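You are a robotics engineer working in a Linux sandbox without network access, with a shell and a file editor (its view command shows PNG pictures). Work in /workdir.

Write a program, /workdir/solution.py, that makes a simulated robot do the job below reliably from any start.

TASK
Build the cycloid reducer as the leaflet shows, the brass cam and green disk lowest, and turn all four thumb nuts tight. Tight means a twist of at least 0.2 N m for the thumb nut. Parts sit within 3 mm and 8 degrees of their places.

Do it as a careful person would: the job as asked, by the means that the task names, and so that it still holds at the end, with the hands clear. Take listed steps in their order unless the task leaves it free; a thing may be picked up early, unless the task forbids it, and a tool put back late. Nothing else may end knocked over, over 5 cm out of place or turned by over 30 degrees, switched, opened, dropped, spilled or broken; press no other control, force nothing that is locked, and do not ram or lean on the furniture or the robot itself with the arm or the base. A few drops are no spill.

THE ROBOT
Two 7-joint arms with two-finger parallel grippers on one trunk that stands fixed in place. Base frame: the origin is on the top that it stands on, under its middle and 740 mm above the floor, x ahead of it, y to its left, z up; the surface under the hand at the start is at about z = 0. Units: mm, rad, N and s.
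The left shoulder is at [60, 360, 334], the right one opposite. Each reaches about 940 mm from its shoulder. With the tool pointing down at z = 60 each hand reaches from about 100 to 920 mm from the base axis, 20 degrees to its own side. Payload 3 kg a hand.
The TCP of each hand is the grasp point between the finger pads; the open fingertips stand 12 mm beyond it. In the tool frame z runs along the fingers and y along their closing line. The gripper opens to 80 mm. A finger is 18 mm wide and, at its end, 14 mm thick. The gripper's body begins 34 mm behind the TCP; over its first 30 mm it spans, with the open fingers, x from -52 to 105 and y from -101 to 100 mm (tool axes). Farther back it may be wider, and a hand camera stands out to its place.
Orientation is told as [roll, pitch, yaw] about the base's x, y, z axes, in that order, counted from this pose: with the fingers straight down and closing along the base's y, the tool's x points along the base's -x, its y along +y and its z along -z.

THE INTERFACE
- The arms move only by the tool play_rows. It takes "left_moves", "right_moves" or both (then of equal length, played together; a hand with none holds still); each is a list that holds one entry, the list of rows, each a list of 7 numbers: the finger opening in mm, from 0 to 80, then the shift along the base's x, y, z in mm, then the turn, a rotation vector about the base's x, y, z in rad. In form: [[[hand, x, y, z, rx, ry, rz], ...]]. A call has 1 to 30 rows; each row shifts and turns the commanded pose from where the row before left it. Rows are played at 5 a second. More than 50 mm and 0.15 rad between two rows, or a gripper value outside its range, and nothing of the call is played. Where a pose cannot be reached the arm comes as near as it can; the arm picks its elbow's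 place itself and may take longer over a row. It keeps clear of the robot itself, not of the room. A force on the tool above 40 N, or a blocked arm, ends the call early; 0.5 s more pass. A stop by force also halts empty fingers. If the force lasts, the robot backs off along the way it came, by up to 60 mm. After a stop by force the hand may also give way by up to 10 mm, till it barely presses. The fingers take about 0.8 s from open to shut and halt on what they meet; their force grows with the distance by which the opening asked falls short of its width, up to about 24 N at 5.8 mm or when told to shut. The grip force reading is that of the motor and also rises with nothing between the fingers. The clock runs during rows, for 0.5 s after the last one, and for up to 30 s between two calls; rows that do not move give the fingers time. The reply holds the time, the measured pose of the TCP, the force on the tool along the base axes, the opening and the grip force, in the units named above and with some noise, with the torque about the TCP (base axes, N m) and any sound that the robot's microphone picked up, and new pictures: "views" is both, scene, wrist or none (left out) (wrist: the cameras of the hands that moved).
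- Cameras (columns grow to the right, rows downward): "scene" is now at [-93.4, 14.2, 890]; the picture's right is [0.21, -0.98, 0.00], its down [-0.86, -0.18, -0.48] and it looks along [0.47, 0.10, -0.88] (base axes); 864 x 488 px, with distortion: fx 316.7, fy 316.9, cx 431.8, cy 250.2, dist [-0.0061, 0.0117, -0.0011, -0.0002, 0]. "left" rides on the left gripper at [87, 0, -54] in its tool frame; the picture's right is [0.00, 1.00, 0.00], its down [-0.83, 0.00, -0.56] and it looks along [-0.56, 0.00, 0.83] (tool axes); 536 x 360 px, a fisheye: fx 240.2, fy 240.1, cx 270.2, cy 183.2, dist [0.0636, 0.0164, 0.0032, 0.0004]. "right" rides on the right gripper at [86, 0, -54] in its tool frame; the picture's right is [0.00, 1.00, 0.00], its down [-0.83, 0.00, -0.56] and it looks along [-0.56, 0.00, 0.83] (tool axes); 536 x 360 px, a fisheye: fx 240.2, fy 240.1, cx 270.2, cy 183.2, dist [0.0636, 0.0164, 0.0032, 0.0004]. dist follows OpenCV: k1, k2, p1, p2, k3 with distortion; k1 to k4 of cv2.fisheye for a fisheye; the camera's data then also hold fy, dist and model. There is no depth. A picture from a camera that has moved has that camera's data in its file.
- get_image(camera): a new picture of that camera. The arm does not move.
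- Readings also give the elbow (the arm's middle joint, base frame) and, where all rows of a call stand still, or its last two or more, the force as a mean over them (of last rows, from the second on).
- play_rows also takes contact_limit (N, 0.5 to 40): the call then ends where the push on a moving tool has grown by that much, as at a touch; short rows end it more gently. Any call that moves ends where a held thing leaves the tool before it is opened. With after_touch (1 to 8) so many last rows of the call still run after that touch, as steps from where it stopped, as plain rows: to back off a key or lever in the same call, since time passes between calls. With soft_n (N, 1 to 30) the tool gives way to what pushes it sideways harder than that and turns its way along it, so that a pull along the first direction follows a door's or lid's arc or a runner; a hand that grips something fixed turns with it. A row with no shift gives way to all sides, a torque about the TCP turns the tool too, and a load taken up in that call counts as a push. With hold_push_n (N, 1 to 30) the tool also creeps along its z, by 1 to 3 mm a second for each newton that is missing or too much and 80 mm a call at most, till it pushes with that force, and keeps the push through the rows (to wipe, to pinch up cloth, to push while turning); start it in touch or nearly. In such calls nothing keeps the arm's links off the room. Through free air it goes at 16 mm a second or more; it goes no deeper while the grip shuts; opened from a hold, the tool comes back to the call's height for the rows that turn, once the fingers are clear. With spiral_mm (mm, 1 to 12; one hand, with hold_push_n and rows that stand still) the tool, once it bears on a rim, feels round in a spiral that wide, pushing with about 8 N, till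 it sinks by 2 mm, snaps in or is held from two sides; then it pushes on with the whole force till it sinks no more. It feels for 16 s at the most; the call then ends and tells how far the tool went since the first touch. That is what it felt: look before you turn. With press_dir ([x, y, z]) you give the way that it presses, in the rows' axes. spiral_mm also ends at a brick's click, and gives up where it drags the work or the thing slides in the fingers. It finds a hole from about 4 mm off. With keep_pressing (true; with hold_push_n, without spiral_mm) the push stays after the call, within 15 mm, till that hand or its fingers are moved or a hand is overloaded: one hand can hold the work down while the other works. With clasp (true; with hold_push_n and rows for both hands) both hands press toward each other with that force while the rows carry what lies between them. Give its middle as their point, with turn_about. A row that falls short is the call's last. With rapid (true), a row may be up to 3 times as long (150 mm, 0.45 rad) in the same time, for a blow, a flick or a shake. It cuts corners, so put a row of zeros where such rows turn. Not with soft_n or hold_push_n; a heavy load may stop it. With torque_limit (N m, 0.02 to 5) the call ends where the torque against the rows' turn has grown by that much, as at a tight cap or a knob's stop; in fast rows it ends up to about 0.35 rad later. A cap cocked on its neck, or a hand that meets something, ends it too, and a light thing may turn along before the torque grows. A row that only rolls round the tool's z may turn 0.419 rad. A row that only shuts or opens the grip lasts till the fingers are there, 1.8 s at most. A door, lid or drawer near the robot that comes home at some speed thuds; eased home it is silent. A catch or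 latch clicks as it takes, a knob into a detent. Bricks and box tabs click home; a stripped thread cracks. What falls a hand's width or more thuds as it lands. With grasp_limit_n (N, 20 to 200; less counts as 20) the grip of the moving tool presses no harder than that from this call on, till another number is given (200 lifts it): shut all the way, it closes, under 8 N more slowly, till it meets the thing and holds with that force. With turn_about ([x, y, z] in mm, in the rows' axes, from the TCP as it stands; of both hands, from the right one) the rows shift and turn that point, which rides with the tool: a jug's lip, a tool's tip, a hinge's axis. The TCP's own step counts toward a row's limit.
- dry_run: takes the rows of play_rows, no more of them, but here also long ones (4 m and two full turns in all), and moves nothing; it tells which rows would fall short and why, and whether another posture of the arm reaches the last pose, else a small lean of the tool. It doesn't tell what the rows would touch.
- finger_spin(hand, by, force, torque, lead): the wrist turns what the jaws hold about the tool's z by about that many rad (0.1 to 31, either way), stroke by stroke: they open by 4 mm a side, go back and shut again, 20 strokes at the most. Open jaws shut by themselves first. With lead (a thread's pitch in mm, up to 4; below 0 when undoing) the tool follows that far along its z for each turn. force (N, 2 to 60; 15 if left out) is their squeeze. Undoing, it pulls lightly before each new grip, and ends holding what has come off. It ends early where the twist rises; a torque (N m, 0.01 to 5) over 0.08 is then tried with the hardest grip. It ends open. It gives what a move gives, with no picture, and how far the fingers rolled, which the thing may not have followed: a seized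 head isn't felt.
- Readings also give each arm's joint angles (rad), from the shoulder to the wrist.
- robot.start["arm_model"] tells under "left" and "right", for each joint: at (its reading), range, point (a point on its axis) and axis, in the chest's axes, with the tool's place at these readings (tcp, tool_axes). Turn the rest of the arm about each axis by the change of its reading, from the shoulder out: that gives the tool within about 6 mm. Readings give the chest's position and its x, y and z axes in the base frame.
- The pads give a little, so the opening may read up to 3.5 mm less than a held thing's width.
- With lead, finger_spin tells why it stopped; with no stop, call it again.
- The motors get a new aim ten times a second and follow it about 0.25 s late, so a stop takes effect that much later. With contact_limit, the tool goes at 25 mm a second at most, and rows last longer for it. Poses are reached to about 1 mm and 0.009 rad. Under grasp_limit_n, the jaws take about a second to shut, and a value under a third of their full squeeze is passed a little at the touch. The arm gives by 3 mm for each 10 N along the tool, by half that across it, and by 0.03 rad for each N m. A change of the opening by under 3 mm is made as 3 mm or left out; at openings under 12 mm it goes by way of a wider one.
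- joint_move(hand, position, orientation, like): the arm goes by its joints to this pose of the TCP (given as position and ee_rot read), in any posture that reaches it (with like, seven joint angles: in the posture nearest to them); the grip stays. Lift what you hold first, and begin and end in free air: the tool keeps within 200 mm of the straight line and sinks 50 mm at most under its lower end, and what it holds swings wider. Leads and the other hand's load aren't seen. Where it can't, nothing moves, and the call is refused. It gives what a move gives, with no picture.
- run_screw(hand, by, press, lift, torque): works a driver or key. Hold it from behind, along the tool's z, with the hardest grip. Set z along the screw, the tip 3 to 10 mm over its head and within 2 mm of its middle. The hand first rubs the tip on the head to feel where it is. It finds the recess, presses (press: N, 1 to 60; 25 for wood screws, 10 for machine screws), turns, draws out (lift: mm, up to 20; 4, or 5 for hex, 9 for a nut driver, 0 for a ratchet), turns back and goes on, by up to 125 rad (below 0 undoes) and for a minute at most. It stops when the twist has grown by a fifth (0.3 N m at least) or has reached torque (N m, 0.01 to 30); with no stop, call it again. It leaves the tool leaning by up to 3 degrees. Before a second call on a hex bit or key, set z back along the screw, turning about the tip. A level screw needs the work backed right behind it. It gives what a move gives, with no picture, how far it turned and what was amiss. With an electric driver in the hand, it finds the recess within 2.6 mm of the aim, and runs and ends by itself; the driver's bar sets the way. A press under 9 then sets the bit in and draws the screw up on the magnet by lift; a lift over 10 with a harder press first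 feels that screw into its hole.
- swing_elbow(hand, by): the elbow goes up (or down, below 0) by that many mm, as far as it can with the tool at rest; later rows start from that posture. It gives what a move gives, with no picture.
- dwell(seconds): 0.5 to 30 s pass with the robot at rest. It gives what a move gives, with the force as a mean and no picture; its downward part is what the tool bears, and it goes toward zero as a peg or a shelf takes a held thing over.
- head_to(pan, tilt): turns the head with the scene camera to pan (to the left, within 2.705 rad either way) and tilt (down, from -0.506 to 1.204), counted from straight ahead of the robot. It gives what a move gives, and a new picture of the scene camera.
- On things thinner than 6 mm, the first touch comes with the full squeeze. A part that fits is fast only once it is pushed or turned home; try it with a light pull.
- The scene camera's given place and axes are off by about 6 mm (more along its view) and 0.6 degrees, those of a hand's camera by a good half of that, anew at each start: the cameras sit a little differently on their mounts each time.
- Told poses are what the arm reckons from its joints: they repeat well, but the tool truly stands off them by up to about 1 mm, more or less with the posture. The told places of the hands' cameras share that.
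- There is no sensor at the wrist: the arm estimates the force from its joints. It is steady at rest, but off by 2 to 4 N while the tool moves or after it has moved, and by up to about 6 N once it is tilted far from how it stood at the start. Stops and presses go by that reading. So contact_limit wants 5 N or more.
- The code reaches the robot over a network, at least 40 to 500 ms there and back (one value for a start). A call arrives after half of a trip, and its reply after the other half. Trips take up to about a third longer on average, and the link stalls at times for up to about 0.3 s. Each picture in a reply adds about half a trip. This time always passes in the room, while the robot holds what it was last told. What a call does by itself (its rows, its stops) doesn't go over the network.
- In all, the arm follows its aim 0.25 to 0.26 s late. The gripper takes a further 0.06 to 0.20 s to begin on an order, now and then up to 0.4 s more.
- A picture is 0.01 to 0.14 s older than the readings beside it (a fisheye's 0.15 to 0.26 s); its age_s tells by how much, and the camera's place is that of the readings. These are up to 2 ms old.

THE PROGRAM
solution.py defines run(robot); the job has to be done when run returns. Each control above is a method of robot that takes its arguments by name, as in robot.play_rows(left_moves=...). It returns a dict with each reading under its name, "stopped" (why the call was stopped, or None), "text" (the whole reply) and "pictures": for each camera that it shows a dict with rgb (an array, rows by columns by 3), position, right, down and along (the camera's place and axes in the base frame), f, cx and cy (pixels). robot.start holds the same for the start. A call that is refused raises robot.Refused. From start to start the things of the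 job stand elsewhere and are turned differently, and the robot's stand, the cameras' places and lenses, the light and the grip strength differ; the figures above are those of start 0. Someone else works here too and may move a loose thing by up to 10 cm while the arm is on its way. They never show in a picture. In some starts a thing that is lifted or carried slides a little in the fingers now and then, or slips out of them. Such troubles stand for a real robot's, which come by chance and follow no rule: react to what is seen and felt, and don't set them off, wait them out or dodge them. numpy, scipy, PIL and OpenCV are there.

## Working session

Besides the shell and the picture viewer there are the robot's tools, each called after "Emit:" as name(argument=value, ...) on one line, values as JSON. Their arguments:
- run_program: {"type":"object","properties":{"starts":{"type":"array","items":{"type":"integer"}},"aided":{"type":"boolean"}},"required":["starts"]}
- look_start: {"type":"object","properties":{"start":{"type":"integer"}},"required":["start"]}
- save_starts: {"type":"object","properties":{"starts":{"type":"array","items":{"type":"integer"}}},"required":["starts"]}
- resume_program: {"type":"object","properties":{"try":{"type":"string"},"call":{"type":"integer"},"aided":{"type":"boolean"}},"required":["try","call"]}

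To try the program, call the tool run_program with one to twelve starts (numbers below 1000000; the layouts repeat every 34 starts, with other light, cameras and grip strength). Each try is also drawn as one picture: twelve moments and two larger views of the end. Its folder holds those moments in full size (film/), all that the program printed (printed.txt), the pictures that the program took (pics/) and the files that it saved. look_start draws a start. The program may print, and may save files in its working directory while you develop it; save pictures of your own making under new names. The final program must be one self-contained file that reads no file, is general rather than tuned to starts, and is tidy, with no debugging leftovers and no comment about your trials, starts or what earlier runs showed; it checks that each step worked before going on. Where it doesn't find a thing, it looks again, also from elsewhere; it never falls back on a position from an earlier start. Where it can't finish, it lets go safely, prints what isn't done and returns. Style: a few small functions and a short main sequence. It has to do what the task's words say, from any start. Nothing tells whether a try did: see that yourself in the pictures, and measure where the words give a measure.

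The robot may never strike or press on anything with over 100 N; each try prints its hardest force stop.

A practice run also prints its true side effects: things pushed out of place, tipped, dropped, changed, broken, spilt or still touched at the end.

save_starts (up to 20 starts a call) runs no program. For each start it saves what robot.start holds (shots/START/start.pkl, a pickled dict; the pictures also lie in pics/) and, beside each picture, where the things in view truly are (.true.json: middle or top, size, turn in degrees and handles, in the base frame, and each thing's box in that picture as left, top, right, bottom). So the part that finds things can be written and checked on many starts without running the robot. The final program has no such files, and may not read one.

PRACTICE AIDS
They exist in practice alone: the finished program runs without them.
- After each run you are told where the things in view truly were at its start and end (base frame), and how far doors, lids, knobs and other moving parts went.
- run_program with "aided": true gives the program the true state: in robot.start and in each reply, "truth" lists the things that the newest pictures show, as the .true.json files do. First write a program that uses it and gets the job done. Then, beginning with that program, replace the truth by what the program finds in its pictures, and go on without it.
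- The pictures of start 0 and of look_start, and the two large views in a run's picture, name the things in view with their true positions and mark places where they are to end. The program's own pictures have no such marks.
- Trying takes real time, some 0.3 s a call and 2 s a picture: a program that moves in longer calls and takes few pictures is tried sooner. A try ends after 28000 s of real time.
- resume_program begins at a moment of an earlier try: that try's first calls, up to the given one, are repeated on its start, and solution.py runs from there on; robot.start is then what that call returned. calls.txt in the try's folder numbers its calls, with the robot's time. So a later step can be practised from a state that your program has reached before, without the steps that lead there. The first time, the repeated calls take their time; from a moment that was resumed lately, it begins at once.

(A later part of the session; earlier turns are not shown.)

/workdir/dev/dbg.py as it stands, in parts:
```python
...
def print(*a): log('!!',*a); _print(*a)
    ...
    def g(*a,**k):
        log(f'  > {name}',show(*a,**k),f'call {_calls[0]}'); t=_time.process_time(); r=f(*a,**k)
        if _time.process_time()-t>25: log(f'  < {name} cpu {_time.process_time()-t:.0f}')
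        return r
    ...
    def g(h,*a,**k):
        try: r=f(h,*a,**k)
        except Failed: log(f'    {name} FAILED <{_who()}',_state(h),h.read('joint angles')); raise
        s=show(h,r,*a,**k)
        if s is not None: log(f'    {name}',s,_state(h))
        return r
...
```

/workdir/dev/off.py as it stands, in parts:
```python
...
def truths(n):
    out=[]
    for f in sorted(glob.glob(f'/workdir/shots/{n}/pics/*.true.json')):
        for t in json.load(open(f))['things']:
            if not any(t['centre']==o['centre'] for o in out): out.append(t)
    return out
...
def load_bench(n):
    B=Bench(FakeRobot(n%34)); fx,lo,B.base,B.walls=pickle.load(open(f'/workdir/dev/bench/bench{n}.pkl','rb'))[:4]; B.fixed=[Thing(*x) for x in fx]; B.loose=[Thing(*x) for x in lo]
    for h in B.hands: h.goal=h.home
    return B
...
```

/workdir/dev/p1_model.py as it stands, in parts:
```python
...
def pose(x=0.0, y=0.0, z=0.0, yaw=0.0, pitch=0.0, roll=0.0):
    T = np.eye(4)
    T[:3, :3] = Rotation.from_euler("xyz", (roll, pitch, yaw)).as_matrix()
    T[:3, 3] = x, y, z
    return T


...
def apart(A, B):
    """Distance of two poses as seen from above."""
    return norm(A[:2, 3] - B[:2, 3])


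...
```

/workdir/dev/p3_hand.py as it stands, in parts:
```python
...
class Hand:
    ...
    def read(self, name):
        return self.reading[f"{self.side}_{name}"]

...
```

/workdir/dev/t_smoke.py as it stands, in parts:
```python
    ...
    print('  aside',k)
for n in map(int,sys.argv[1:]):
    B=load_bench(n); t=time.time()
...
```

```bash
cd /workdir/dev; cat > /tmp/ft.py <<'E'
import faulthandler,sys; faulthandler.dump_traceback_later(240,exit=True); sys.argv=['x','4']
s=open('/workdir/dev/t_smoke.py').read().replace("for n in map","""_pf=plans_for
def plans_for(b,t,g,p=None):
    t0=time.time(); r=_pf(b,t,g,p); print(t.kind,t.pose[:3,3].round(),len(g.sites),len(g.pitches),p is not None,len(r),round(time.time()-t0,1),flush=True); return r
for n in map""")
exec(s)
E
python3 /tmp/ft.py 2>&1 | tail -70 | head -60; cat /tmp/sb.txt | tail -12 | tr '\n' ';'
```

```text
roller [295. 221.  -0.] 1 6 True 0 0.5
roller [416.  19.   0.] 1 6 True 11 10.1
roller [294. 221.   0.] 1 6 True 0 0.5
roller [295. 221.  -0.] 1 6 True 0 0.6
roller [491.  21.   0.] 1 6 True 10 9.3
roller [294. 221.   0.] 1 6 True 0 0.6
roller [295. 221.  -0.] 1 6 True 0 0.6
roller [ 402. -164.   -0.] 1 6 True 12 9.0
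roller [294. 221.   0.] 1 6 True 0 0.6
roller [295. 221.  -0.] 1 6 True 0 0.6
roller [ 470. -255.    0.] 1 6 True 12 7.2
roller [294. 221.   0.] 1 6 True 0 0.6
roller [295. 221.  -0.] 1 6 True 0 0.6
roller [ 283. -313.    0.] 1 6 True 8 3.9
roller [294. 221.   0.] 1 6 True 0 0.6
roller [295. 221.  -0.] 1 6 True 0 0.6
roller [ 373. -364.    0.] 1 6 True 10 4.2
roller [294. 221.   0.] 1 6 True 0 0.6
roller [295. 221.  -0.] 1 6 True 0 0.6
roller [294. 221.   0.] 1 6 False 0 0.6
roller [294. 221.   0.] 10 13 False 0 12.7
roller [294. 221.   0.] 6 13 False 0 7.9
roller [294. 221.   0.] 6 13 False 0 7.7
roller [294. 221.   0.] 10 7 False 0 0.7
roller [295. 221.  -0.] 1 6 False 0 0.6
roller [295. 221.  -0.] 10 13 False 0 12.9
roller [295. 221.  -0.] 6 13 False 0 7.8
roller [295. 221.  -0.] 6 13 False 0 7.9
roller [295. 221.  -0.] 10 7 False 0 0.7
green disk [389. 255.  -0.] 2 1 False 4 0.1
green disk [400. 280.   0.] 2 1 True 4 0.3
  aside green disk
roller [294. 221.   0.] 1 6 True 0 0.6
roller [295. 221.  -0.] 1 6 True 0 0.6
roller [294. 221.   0.] 1 6 False 0 0.6
roller [294. 221.   0.] 10 13 False 0 12.7
roller [294. 221.   0.] 6 13 False 0 7.8
roller [294. 221.   0.] 6 13 False 0 7.8
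roller [294. 221.   0.] 10 7 False 0 0.8
roller [295. 221.  -0.] 1 6 False 0 0.6
roller [295. 221.  -0.] 10 13 False 0 13.1
roller [295. 221.  -0.] 6 13 False 0 8.1
roller [295. 221.  -0.] 6 13 False 0 7.9
roller [295. 221.  -0.] 10 7 False 0 0.8
green disk [400. 280.   0.] 2 1 False 4 0.2
green disk [400. 280.   0.] 2 1 True 4 0.3
  aside green disk
roller [294. 221.   0.] 1 6 True 0 0.6
roller [295. 221.  -0.] 1 6 True 0 0.6
roller [294. 221.   0.] 1 6 False 0 0.6
roller [294. 221.   0.] 10 13 False 0 13.5
roller [294. 221.   0.] 6 13 False 0 9.1
roller [294. 221.   0.] 6 13 False 0 8.9
roller [294. 221.   0.] 10 7 False 0 0.8
roller [295. 221.  -0.] 1 6 False 0 0.7
roller [295. 221.  -0.] 10 13 False 0 14.5
Timeout (0:04:00)!
Thread 0x00007f0a8fb2f780 (most recent call first):
  File "<string>", line 854 in clearance
  aside brass cam;  aside yellow disk;25 19 107;26 19 84;27 19 93;  aside yellow disk;28 19 97;  aside yellow disk;29 19 106;  aside yellow disk;30 19 94;31 19 67;
```

```bash
cd /workdir/dev; python3 - <<'E'
from off import *
for n in range(34):
    try: B=load_bench(n or 34); base=B.base[:3,3]
    except Exception as e: base=np.array([310,150,0])
    for t in truths(n):
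        d=np.subtract(t['centre'],base)
        if abs(d[0])<100 and abs(d[1])<115 and 'base' not in t['name'] and 'shaft' not in t['name']: print(n,t['name'],d.round(),t.get('tilt'))
print([t['centre'] for t in truths(4) if 'roller' in t['name']]); print([t.pose[:3,3].round() for t in load_bench(4).loose if t.part=='roller'])
E
grep "grasp" /workdir/runs/037_start4/log.txt | head -9; tail -3 /tmp/sb.txt
```

```text
0 ring roller [ 71. 100.  11.] 0
1 ring roller [  2. -80.  19.] 0
3 steel cam [ 93. -81.   5.] 0
5 ring roller [-99.  55.  11.] 0
8 ring roller [-93. -33.  11.] 0
8 ring roller [ 98. -10.  11.] 0
10 ring roller [100. -55.  11.] 0
12 ring roller [90. -3. 11.] 0
12 ring roller [  56. -115.   11.] 0
13 ring roller [ 91. -34.  11.] 0
14 ring roller [  53. -113.   11.] 0
15 ring roller [ 91. -30.  11.] 0
15 ring roller [-96. -84.  11.] 0
18 ball bearing [-87. -99.   6.] 0
21 thumb nut [ -63. -112.    6.] 0
22 ring roller [-96. -91.  11.] 0
24 ring roller [-95. -30.  11.] 0
24 brass cam [ 98. 103.   5.] 0
25 ring roller [  7. 107.   9.] 90
25 brass cam [-83.  -7.   5.] 0
29 ring roller [ -22. -112.   11.] 0
29 ring roller [-98.  73.  11.] 0
31 ring roller [  65. -113.   11.] 0
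32 ring roller [ 95. -66.  11.] 0
[[401.0, -164.0, 11.0], [417.0, 18.0, 11.0], [282.0, -313.0, 11.0], [373.0, -363.0, 11.0], [491.0, 21.0, 11.0], [470.0, -254.0, 11.0], [296.0, 221.0, 11.0]]
[array([ 373., -364.,    0.]), array([ 470., -255.,    0.]), array([ 283., -313.,    0.]), array([ 402., -164.,   -0.]), array([491.,  21.,   0.]), array([416.,  19.,   0.]), array([295., 221.,  -0.]), array([294., 221.,   0.])]
  > grasp right roller [295.5 220.8  -0. ] polar [ 627.6   67.9   21.8  134.6    0.1   14.3] call 68
    fit confirm<grasp roller 0.94 [ 0.5  0.2  0.   0.  -0.  -0. ] at [295.9 221.3  -0. ]
    fit confirm<grasp roller 0.86 [ 0.2 -0.1 -0.   0.  -0.  -0. ] at [295.8 221.1  -0. ]
  > grasp right roller [ 415.9   18.9    0. ] polar [519.3  46.7  21.9   9.5  11.7  -8.3] call 94
    fit confirm<grasp roller 0.93 [-0.5  0.3 -0.   0.  -0.   0. ] at [ 417.3   18.2    0. ]
    fit confirm<grasp roller 0.85 [ 0.2 -0.  -0.   0.  -0.   0. ] at [417.3  18.5  -0. ]
  > grasp right roller [ 491.6   20.8    0. ] polar [575.6  41.4  20.   48.6  -0.   -0. ] call 116
    fit confirm<grasp roller 0.89 [ 0.4  0.2  0.   0.   0.  -0. ] at [ 492.1   20.5    0. ]
    fit confirm<grasp roller 0.80 [ 0.2 -0.1 -0.  -0.   0.  -0. ] at [ 492.1   20.7    0. ]
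Trying again: the brass cam cannot be reached from here.
STUCK the brass cam cannot be reached
32 8 54
```

```bash
cd /workdir/dev; (python3 t_smoke.py 5 6 7 8 9 10 11 12 14 15 16 17 > /tmp/sa.txt 2>&1 &); cat > /tmp/t.py <<'E'
exec(open('/workdir/dev/off.py').read())
B=load_bench(32); th=[t for t in B.loose if t.kind=='brass cam'][0]; print(B.base[:3,3],th.pose[:3,3],B.walls)
for t in B.loose+B.fixed:
    if apart(t.pose,th.pose)<250: print(t.kind,t.pose[:3,3])
print([(t['name'],t['centre']) for t in truths(32) if 'cam' in t['name']])
E
python3 /tmp/t.py; cat /tmp/sb.txt | tail -5
```

```text
[310.44  49.96   0.15] [208.53  51.16   0.  ] (np.float64(819.0), np.float64(-715.9))
cover [379.64 230.21   0.02]
brass cam [208.53  51.16   0.  ]
roller [405.29 -16.2    0.  ]
roller [ 218.75 -112.65    0.01]
roller [ 148.23 -149.06    0.  ]
roller [111.68  19.69   0.  ]
roller [188.27  -4.98   0.01]
roller [  50.59 -102.33    0.01]
mast [0. 0. 0.]
base [310.44  49.96   0.15]
[('brass cam', [208.0, 52.0, 5.0]), ('steel cam', [513.0, 364.0, 5.0])]
30 19 94
31 19 67
Trying again: the brass cam cannot be reached from here.
STUCK the brass cam cannot be reached
32 8 54
```

```bash
cd /workdir; ls dev; cat /tmp/sa.txt | tail -40; cat /tmp/sb.txt | tail; ps aux | grep python | head
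```

```text
ba.py
bench
build.sh
cal0.py
cam.py
chart.py
dbg.py
drop.py
ed.py
edge.py
f.sh
lg.sh
meas1.py
mkres.py
mv.py
off.py
old
p1_model.py
p2_vision.py
p3_hand.py
p4_plan.py
p5_bench.py
pads.py
pk.py
plot.py
res.py
sheet.py
t_all.py
t_base.py
t_bc.py
t_bc2.py
t_cal.py
t_cam.py
t_chart.py
t_cmp.py
t_col.py
t_det.py
t_drift.py
t_exh.py
t_fl.py
t_fl2.py
t_flip.py
t_flip2.py
t_h2.py
t_hunt.py
t_ik.py
t_l1.py
t_l18.py
t_map.py
t_mast.py
t_mem.py
t_near.py
t_nut.py
t_pads.py
t_ph.py
t_plan.py
t_probe.py
t_probe2.py
t_probe3.py
t_probe4.py
t_r2.py
t_rack.py
t_rake.py
t_rake2.py
t_rol.py
t_shaft.py
t_shaft2.py
t_smoke.py
t_stand.py
t_why.py
t_x.py
x1.py
x2.py
x2m.py
x3m.py
x4.py
x4m.py
x5.py
x5m.py
x6m.py
x7.py
x8.py
x9.py
x_hard.py
x_probe.py
x_survey.py
  aside yellow disk
28 19 97
  aside yellow disk
29 19 106
  aside yellow disk
30 19 94
31 19 67
Trying again: the brass cam cannot be reached from here.
STUCK the brass cam cannot be reached
32 8 54
agent    12238  0.0  0.0   4320  2644 ?        S    13:19   0:00 grep python
```

```bash
cd /workdir/dev; wc p*.py; cat p1_model.py
```

```text
  331  1958 14234 p1_model.py
  275  2007 15211 p2_vision.py
  176   924  8756 p3_hand.py
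  186  1576 10855 p4_plan.py
  592  3781 30816 p5_bench.py
   18    59  1276 pads.py
   13    67   889 pk.py
   10    46   784 plot.py
 1601 10418 82821 total
"""Builds the cycloid reducer of the leaflet with two arms. Lengths are in mm, poses are 4 x 4 matrices."""
from collections import Counter, namedtuple
from contextlib import suppress
from copy import copy
from functools import cached_property, lru_cache, partial
from itertools import product

import cv2
import numpy as np
from numpy import cos, pi, sin
from numpy.linalg import inv, norm
from scipy.ndimage import label, maximum_filter
from scipy.optimize import least_squares
from scipy.spatial import cKDTree
from scipy.spatial.transform import Rotation


class Failed(Exception):
    """A step did not work out, but may at another go."""


class Stuck(Exception):
    """The job can't be finished."""


# ---------------------------------------------------------------- poses

def pose(x=0.0, y=0.0, z=0.0, yaw=0.0, pitch=0.0, roll=0.0):
    T = np.eye(4)
    T[:3, :3] = Rotation.from_euler("xyz", (roll, pitch, yaw)).as_matrix()
    T[:3, 3] = x, y, z
    return T


def motion(step):
    """The pose that shifts by step[:3] and turns by the rotation vector step[3:]."""
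    T = np.eye(4)
    T[:3, :3] = Rotation.from_rotvec(step[3:]).as_matrix()
    T[:3, 3] = step[:3]
    return T


def step_of(T):
    return np.r_[T[:3, 3], Rotation.from_matrix(T[:3, :3]).as_rotvec()]


def step_between(A, B):
    """Shift and turn from pose A to pose B, along the robot's axes."""
    return np.r_[B[:3, 3] - A[:3, 3], Rotation.from_matrix(B[:3, :3] @ A[:3, :3].T).as_rotvec()]


def apply(T, points):
    return points @ T[:3, :3].T + T[:3, 3]


def each(poses, points):
    return points @ poses[:, :3, :3].transpose(0, 2, 1) + poses[:, None, :3, 3]


def raised(T, height):
    return pose(z=height) @ T


def yaw_of(T):
    return np.arctan2(T[1, 0], T[0, 0])


def apart(A, B):
    """Distance of two poses as seen from above."""
    return norm(A[:2, 3] - B[:2, 3])


def unit(vector):
    return vector / norm(vector)


def wrap(angle, period=2 * pi):
    return (angle + period / 2) % period - period / 2


def grid(*axes):
    return np.stack(np.meshgrid(*axes, indexing="ij"), -1).reshape(-1, len(axes))


DOWN = np.diag([-1.0, 1.0, -1.0, 1.0])  # the tool's axes with the fingers straight down


# ---------------------------------------------------------------- shapes
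# A plane figure is a function of (x, y): the distance to its outline, below zero inside.

def disc(radius, x0=0.0):
    return lambda x, y: np.hypot(x - x0, y) - radius


def slab(half_x, half_y, corner=0.0, x0=0.0):
    def figure(x, y):
        a, b = abs(x - x0) - half_x + corner, abs(y) - half_y + corner
        return np.hypot(np.maximum(a, 0), np.maximum(b, 0)) + np.minimum(np.maximum(a, b), 0) - corner
    return figure


def around(count, figure, phase=0.0):
    """The figure repeated count times round the origin."""
    def repeated(x, y):
        radius, angle = np.hypot(x, y), wrap(np.arctan2(y, x) - phase, 2 * pi / count)
        return figure(radius * cos(angle), radius * sin(angle))
    return repeated


def lobes(mean, *heights, count, phase=0.0):
    def figure(x, y):
        angle = count * (np.arctan2(y, x) - phase)
        return np.hypot(x, y) - mean - sum(h * cos((k + 1) * angle) for k, h in enumerate(heights))
    return figure


def union(*figures):
    return lambda x, y: np.minimum.reduce([f(x, y) for f in figures])


def cut(figure, *holes):
    return lambda x, y: np.maximum(figure(x, y), -union(*holes)(x, y))


def keyed(radius, flat, x0=0.0, side=1):
    """A circle with a flat on its +x (side 1) or -x (side -1) side."""
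    return lambda x, y: np.maximum(np.hypot(x - x0, y) - radius, side * (x - x0) - flat)


@lru_cache(None)
def outline(figure, radius):
    """Points about 1 mm apart on the figure's outline, their normals and the index of each one's successor."""
    line = np.arange(-radius - 1, radius + 1, 0.25)
    inside = (figure(line[None], line[:, None]) < 0).astype(np.uint8)
    loops = [line[c[::4, 0]] for c in cv2.findContours(inside, cv2.RETR_LIST, cv2.CHAIN_APPROX_NONE)[0]]
    starts = np.cumsum([0] + [len(loop) for loop in loops])
    successor = np.concatenate([np.roll(np.arange(a, b), -1) for a, b in zip(starts, starts[1:])])
    xy = np.vstack(loops)
    for _ in range(3):
        value = figure(*xy.T)
        slope = np.stack([figure(*(xy + d).T) - figure(*(xy - d).T) for d in np.eye(2) * 0.01], 1) / 0.02
        xy = xy - slope * (value / np.maximum((slope ** 2).sum(1), 0.25))[:, None]
    return xy, slope / np.maximum(norm(slope, axis=1, keepdims=True), 1e-6), successor


Layer = namedtuple("Layer", "figure bottom top upper_chamfer lower_chamfer", defaults=(0, 0))


class Shape:
    """A stack of layers that looks the same after a turn by `period` (0: after any turn)."""

    def __init__(self, radius, period, *layers, face=0):
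        self.radius, self.period, self.layers = radius, period, [Layer(*layer) for layer in layers]
        self.height, self.face, self.turn = max(layer.top for layer in self.layers), self.layers[face], np.eye(4)

    def hides(self, points, eye):
        """Which of the points cannot be seen from the eye through this shape."""
        distance = norm(eye - points, axis=1)
        rays = (eye - points) / distance[:, None]
        rise = np.where(abs(rays[:, 2]) < 1e-6, 1e-6, rays[:, 2])
        hidden = np.zeros(len(points), bool)
        for figure, z0, z1, upper, lower in self.layers:
            a, b = np.sort([np.clip((z - points[:, 2]) / rise, 0, distance) for z in (z0 + 0.1, z1 - 0.1)], 0)
            along = a[:, None] + np.minimum(b - a, 100 + z1 - z0)[:, None] * np.linspace(0, 1, 12)
            x, y, z = (points[:, k, None] + along * rays[:, k, None] for k in range(3))
            inset = np.maximum(np.maximum(upper - z1 + z, lower - z + z0), 0)
            hidden |= (a != b) & ((figure(x, y) + inset).min(1) < -0.15)
        return hidden

    def edges(self, eye):
        """Points and tangents of the edges that face the eye."""
        points, tangents = [], []
        for figure, z0, z1, upper, lower in self.layers:
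            xy, normal, successor = outline(figure, self.radius)
            wall, over, under = ((eye[:2] - xy) * normal).sum(1), eye[2] - z1, z0 - eye[2]
            tall = wall * (z1 - z0) > 1.2e-2 * (((eye[:2] - xy) ** 2).sum(1) + over ** 2)
            rings = [(upper, z1, (wall < 0) | tall | (upper > 0) if over > 0 else wall + over * (upper > 0) > 0),
                     (lower, z0, (under > 0) | (wall + under * (lower > 0) > 0))]
            rings += [(0, z1 - upper, tall | (wall < 0) & (wall + over > 0))] * bool(upper)
            rings += [(0, z0 + lower, wall > 0)] * bool(lower)
            for inset, z, seen in rings:
                points.append(np.c_[xy - inset * normal, 0 * wall + z][seen])
                tangents.append(np.c_[-normal[:, 1], normal[:, 0], 0 * wall][seen])
            for corner in xy[(wall > 0) != (wall[successor] > 0)]:
                points.append(grid(corner[:1], corner[1:], np.arange(z0 + 2, z1 - 1.5)))
                tangents.append(np.tile([0.0, 0.0, 1.0], (len(points[-1]), 1)))
        return np.vstack(points), np.vstack(tangents)

    @cached_property
    def surface(self):
        """Points a few mm apart on the walls and top faces."""
        points = []
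        for figure, z0, z1, _, _ in self.layers:
            rim = outline(figure, self.radius)[0][::2 + self.radius // 50]
            face = grid(*[np.arange(-self.radius, self.radius, 7.0)] * 2)
            face = face[figure(*face.T) < 0]
            points += [np.c_[rim, np.full(len(rim), z)] for z in np.linspace(z1, z0, 2 + int(z1 - z0) // 12)]
            points.append(np.c_[face, np.full(len(face), z1)])
        return np.vstack(points)

    @cached_property
    def core(self):
        """Points just inside the outline of the face, at half its height."""
        rim, normal, _ = outline(self.face.figure, self.radius)
        return np.c_[rim - 2 * normal, np.full(len(rim), (self.face.bottom + self.face.top) / 2)]

    def turns(self, step):
        """Angles about a step apart that cover all the ways in which the shape can look."""
        return np.linspace(-self.period / 2, self.period / 2, int(self.period / step) + 1, endpoint=False)

    def equivalents(self, T):
        """The poses in which the shape looks as it does at T."""
        count = round(2 * pi / self.period) if self.period else 32
        return [T @ pose(yaw=2 * pi * k / count) for k in range(count)]


class Tipped(Shape):
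    """A shape that is tipped over into the pose `turn`; its layers tell roughly how it looks from above."""

    def __init__(self, shape, turn, radius, period, *layers):
        super().__init__(radius, period, *layers)
        self.shape, self.turn, self.surface = shape, turn, apply(turn, shape.surface)
        self.height = self.surface[:, 2].max()

    def hides(self, points, eye):
        return self.shape.hides(apply(inv(self.turn), points), apply(inv(self.turn), eye))

    def edges(self, eye):
        points, tangents = self.shape.edges(apply(inv(self.turn), eye))
        return apply(self.turn, points), tangents @ self.turn[:3, :3].T


PLATE_TOP, RING_RADIUS, POST_RADIUS, THROW, LAYER = 78.0, 56.0, 80.6, 3.0, 9.0
LOBE = 2 * pi / 7


def cam_shape(flat_side):
    """A cam; its x axis points from the bore to its middle."""
    return Shape(15, 2 * pi, (cut(disc(14.7), keyed(5.25, 3.5, -THROW, flat_side)), 0, LAYER))


def disk_shape(lobe_phase):
    """A lobed disk; its x axis points at one of the seven holes."""
    rim = lobes(46.3, 2.9, -0.2, count=7, phase=lobe_phase)
    return Shape(50, LOBE, (cut(rim, disc(15.2), around(7, disc(9.3, 29))), 0, LAYER))


def rack_pegs(x, y):
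    return np.hypot(abs(abs(x) - 49.6) - 24.8, abs(y) - 25.8) - 3


BASE = Shape(100, pi / 2,
             (slab(69.3, 69.3, 12), 70, PLATE_TOP),
             (around(8, disc(3.9, RING_RADIUS)), PLATE_TOP, 100.5, 1.5),
             (around(4, disc(6.4, POST_RADIUS), pi / 4), PLATE_TOP, 102.3),
             (around(4, disc(2.85, POST_RADIUS), pi / 4), 102.3, 123.5))
SHAFT = Shape(6, 2 * pi, (lambda x, y: keyed(4.95, 3.1)(y, x), PLATE_TOP, 94.5, 1.1))  # its flat faces +y
ROLLER = Shape(9, 0, (cut(disc(9), disc(4.25)), 0, 22, 1.05, 1.05))

SHAPES = {
    "roller": ROLLER,
    "lying roller": Tipped(ROLLER, pose(-11, 0, 9, pitch=pi / 2), 14, pi, (slab(11, 9.5), 0, 12)),
    "brass cam": cam_shape(-1),
    "green disk": disk_shape(LOBE / 2),
    "steel cam": cam_shape(1),
    "yellow disk": disk_shape(0),
    "flange": Shape(37, LOBE, (around(7, disc(5.95, 29)), 0, 16.5, 0, 1.5), (disc(36.9), 16.5, 22, 0.7),
                    (disc(19.9), 22, 49.5, 2), face=1),
    "bearing": Shape(26, 0, (cut(disc(25.7), disc(20.35)), 0, 12, 1.35)),
    "cover": Shape(90, pi / 2, (cut(union(disc(35.65), around(4, slab(64.25, 8.8, 8.8)),
                                          around(4, slab(88.8, 8.8, 8.8), pi / 4)),
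                                    disc(26.5), around(4, disc(3.5, POST_RADIUS), pi / 4)), 0, 7.7)),
    "nut": Shape(13, pi / 5, (cut(lobes(12.35, 0.45, count=10), disc(3.3)), 0, 12)),
    "rack": Shape(112, pi, (slab(98.7, 49.5), 0, 6), (rack_pegs, 6, 14)),
    "leaflet": Tipped(Shape(212, pi, (slab(148.5, 210), -1, 0)), pose(pitch=-pi / 3) @ pose(148.5), 212, 0.8,
                      (slab(4, 210, 0, 4), 0, 6), (slab(150, 210, 0, 150), 0, 257)),
    "base": Shape(100, pi, (slab(62, 84), 0, 8), (slab(52, 55), 8, 70), *BASE.layers, *SHAFT.layers),
    "mast": Shape(95, 0, (disc(48), 0, 46), (disc(33), 46, 85), (slab(81, 25, 5, -9), 85, 102), (disc(21, -3), 102, 400)),
    "arm": Shape(160, 0, (slab(95, 98, 20, -60), 0, 20), (disc(72), 0, 55), (disc(62), 55, 400)),
    "leeway": Shape(84, 0, (cut(disc(82), disc(62)), 0, 400)),  # the robot lets no hand come nearer to an arm's foot
}

# Hue (degrees), saturation and brightness (the table's is 110), each from and to.
WHITE, GREY = (0, 360, 0, 0.28, 80, 999), (0, 360, 0, 0.35, 0, 999)
YELLOW, TABLE = (31, 62, 0.22, 1, 55, 999), (8, 33, 0.25, 0.62, 30, 999)
PAINTS = {
    "roller": WHITE, "lying roller": WHITE, "leaflet": WHITE, "brass cam": YELLOW, "yellow disk": YELLOW,
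    "steel cam": (0, 360, 0, 0.22, 55, 999), "green disk": (110, 170, 0.25, 1, 30, 999),
    "flange": (195, 240, 0.4, 1, 20, 999), "bearing": (0, 360, 0, 0.3, 0, 999), "cover": (-15, 12, 0.45, 1, 60, 999),
    "nut": (0, 360, 0, 0.28, 0, 85), "rack": (0, 360, 0, 0.2, 80, 999),
}


class Thing:
    """Something of a known kind at a pose."""

    def __init__(self, kind, T):
        self.kind, self.pose, self.shape, self.part = kind, T, SHAPES[kind], kind.replace("lying ", "")

    @property
    def points(self):
        return apply(self.pose, self.shape.surface)

    @property
    def middle(self):
        return self.pose[:3, 3] + self.pose[:3, 2] * self.shape.height / 2

    @property
    def flat(self):
        return self.pose[2, 2] > 0.9995

    def floor(self, T):
        """The height of the highest face of this thing that lies below the pose T."""
        x, y, z = apply(inv(self.pose), T[:3, 3])
        return max([0] + [self.pose[2, 3] + top for figure, _, top, _, _ in self.shape.layers if top < z and figure(x, y) < 0])

    def clashes(self, other):
        """Tells whether the other thing would reach into this one."""
        x, y, z = apply(inv(self.pose) @ other.pose, other.shape.core).T
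        return any(((figure(x, y) < -1) & (bottom < z) & (z < top)).any() for figure, bottom, top, _, _ in self.shape.layers)


def hand_boxes(width, shut_to=80):
    """The hand as boxes (lower corner, upper corner) in the tool frame; the first six are the fingers."""
    w, v = width / 2, min(width, shut_to) / 2
    return np.array([[(-9, v, -6), (9, w + 14, 12)], [(-9, -w - 14, -6), (9, -v, 12)],
                     [(-11, v + 5, -14), (11, w + 20, -6)], [(-11, -w - 20, -14), (11, -v - 5, -6)],
                     [(-11, v + 5, -35), (11, w + 26, -14)], [(-11, -w - 26, -35), (11, -v - 5, -14)],
                     [(-21, -103, -135), (21, 103, -34)], [(-53, -17, -82), (-21, 17, -44)],
                     [(72, -16, -84), (112, 16, -47)], [(21, -8, -100), (72, 8, -68)],
                     [(-44, -32, -300), (44, 32, -90)]], float)
```

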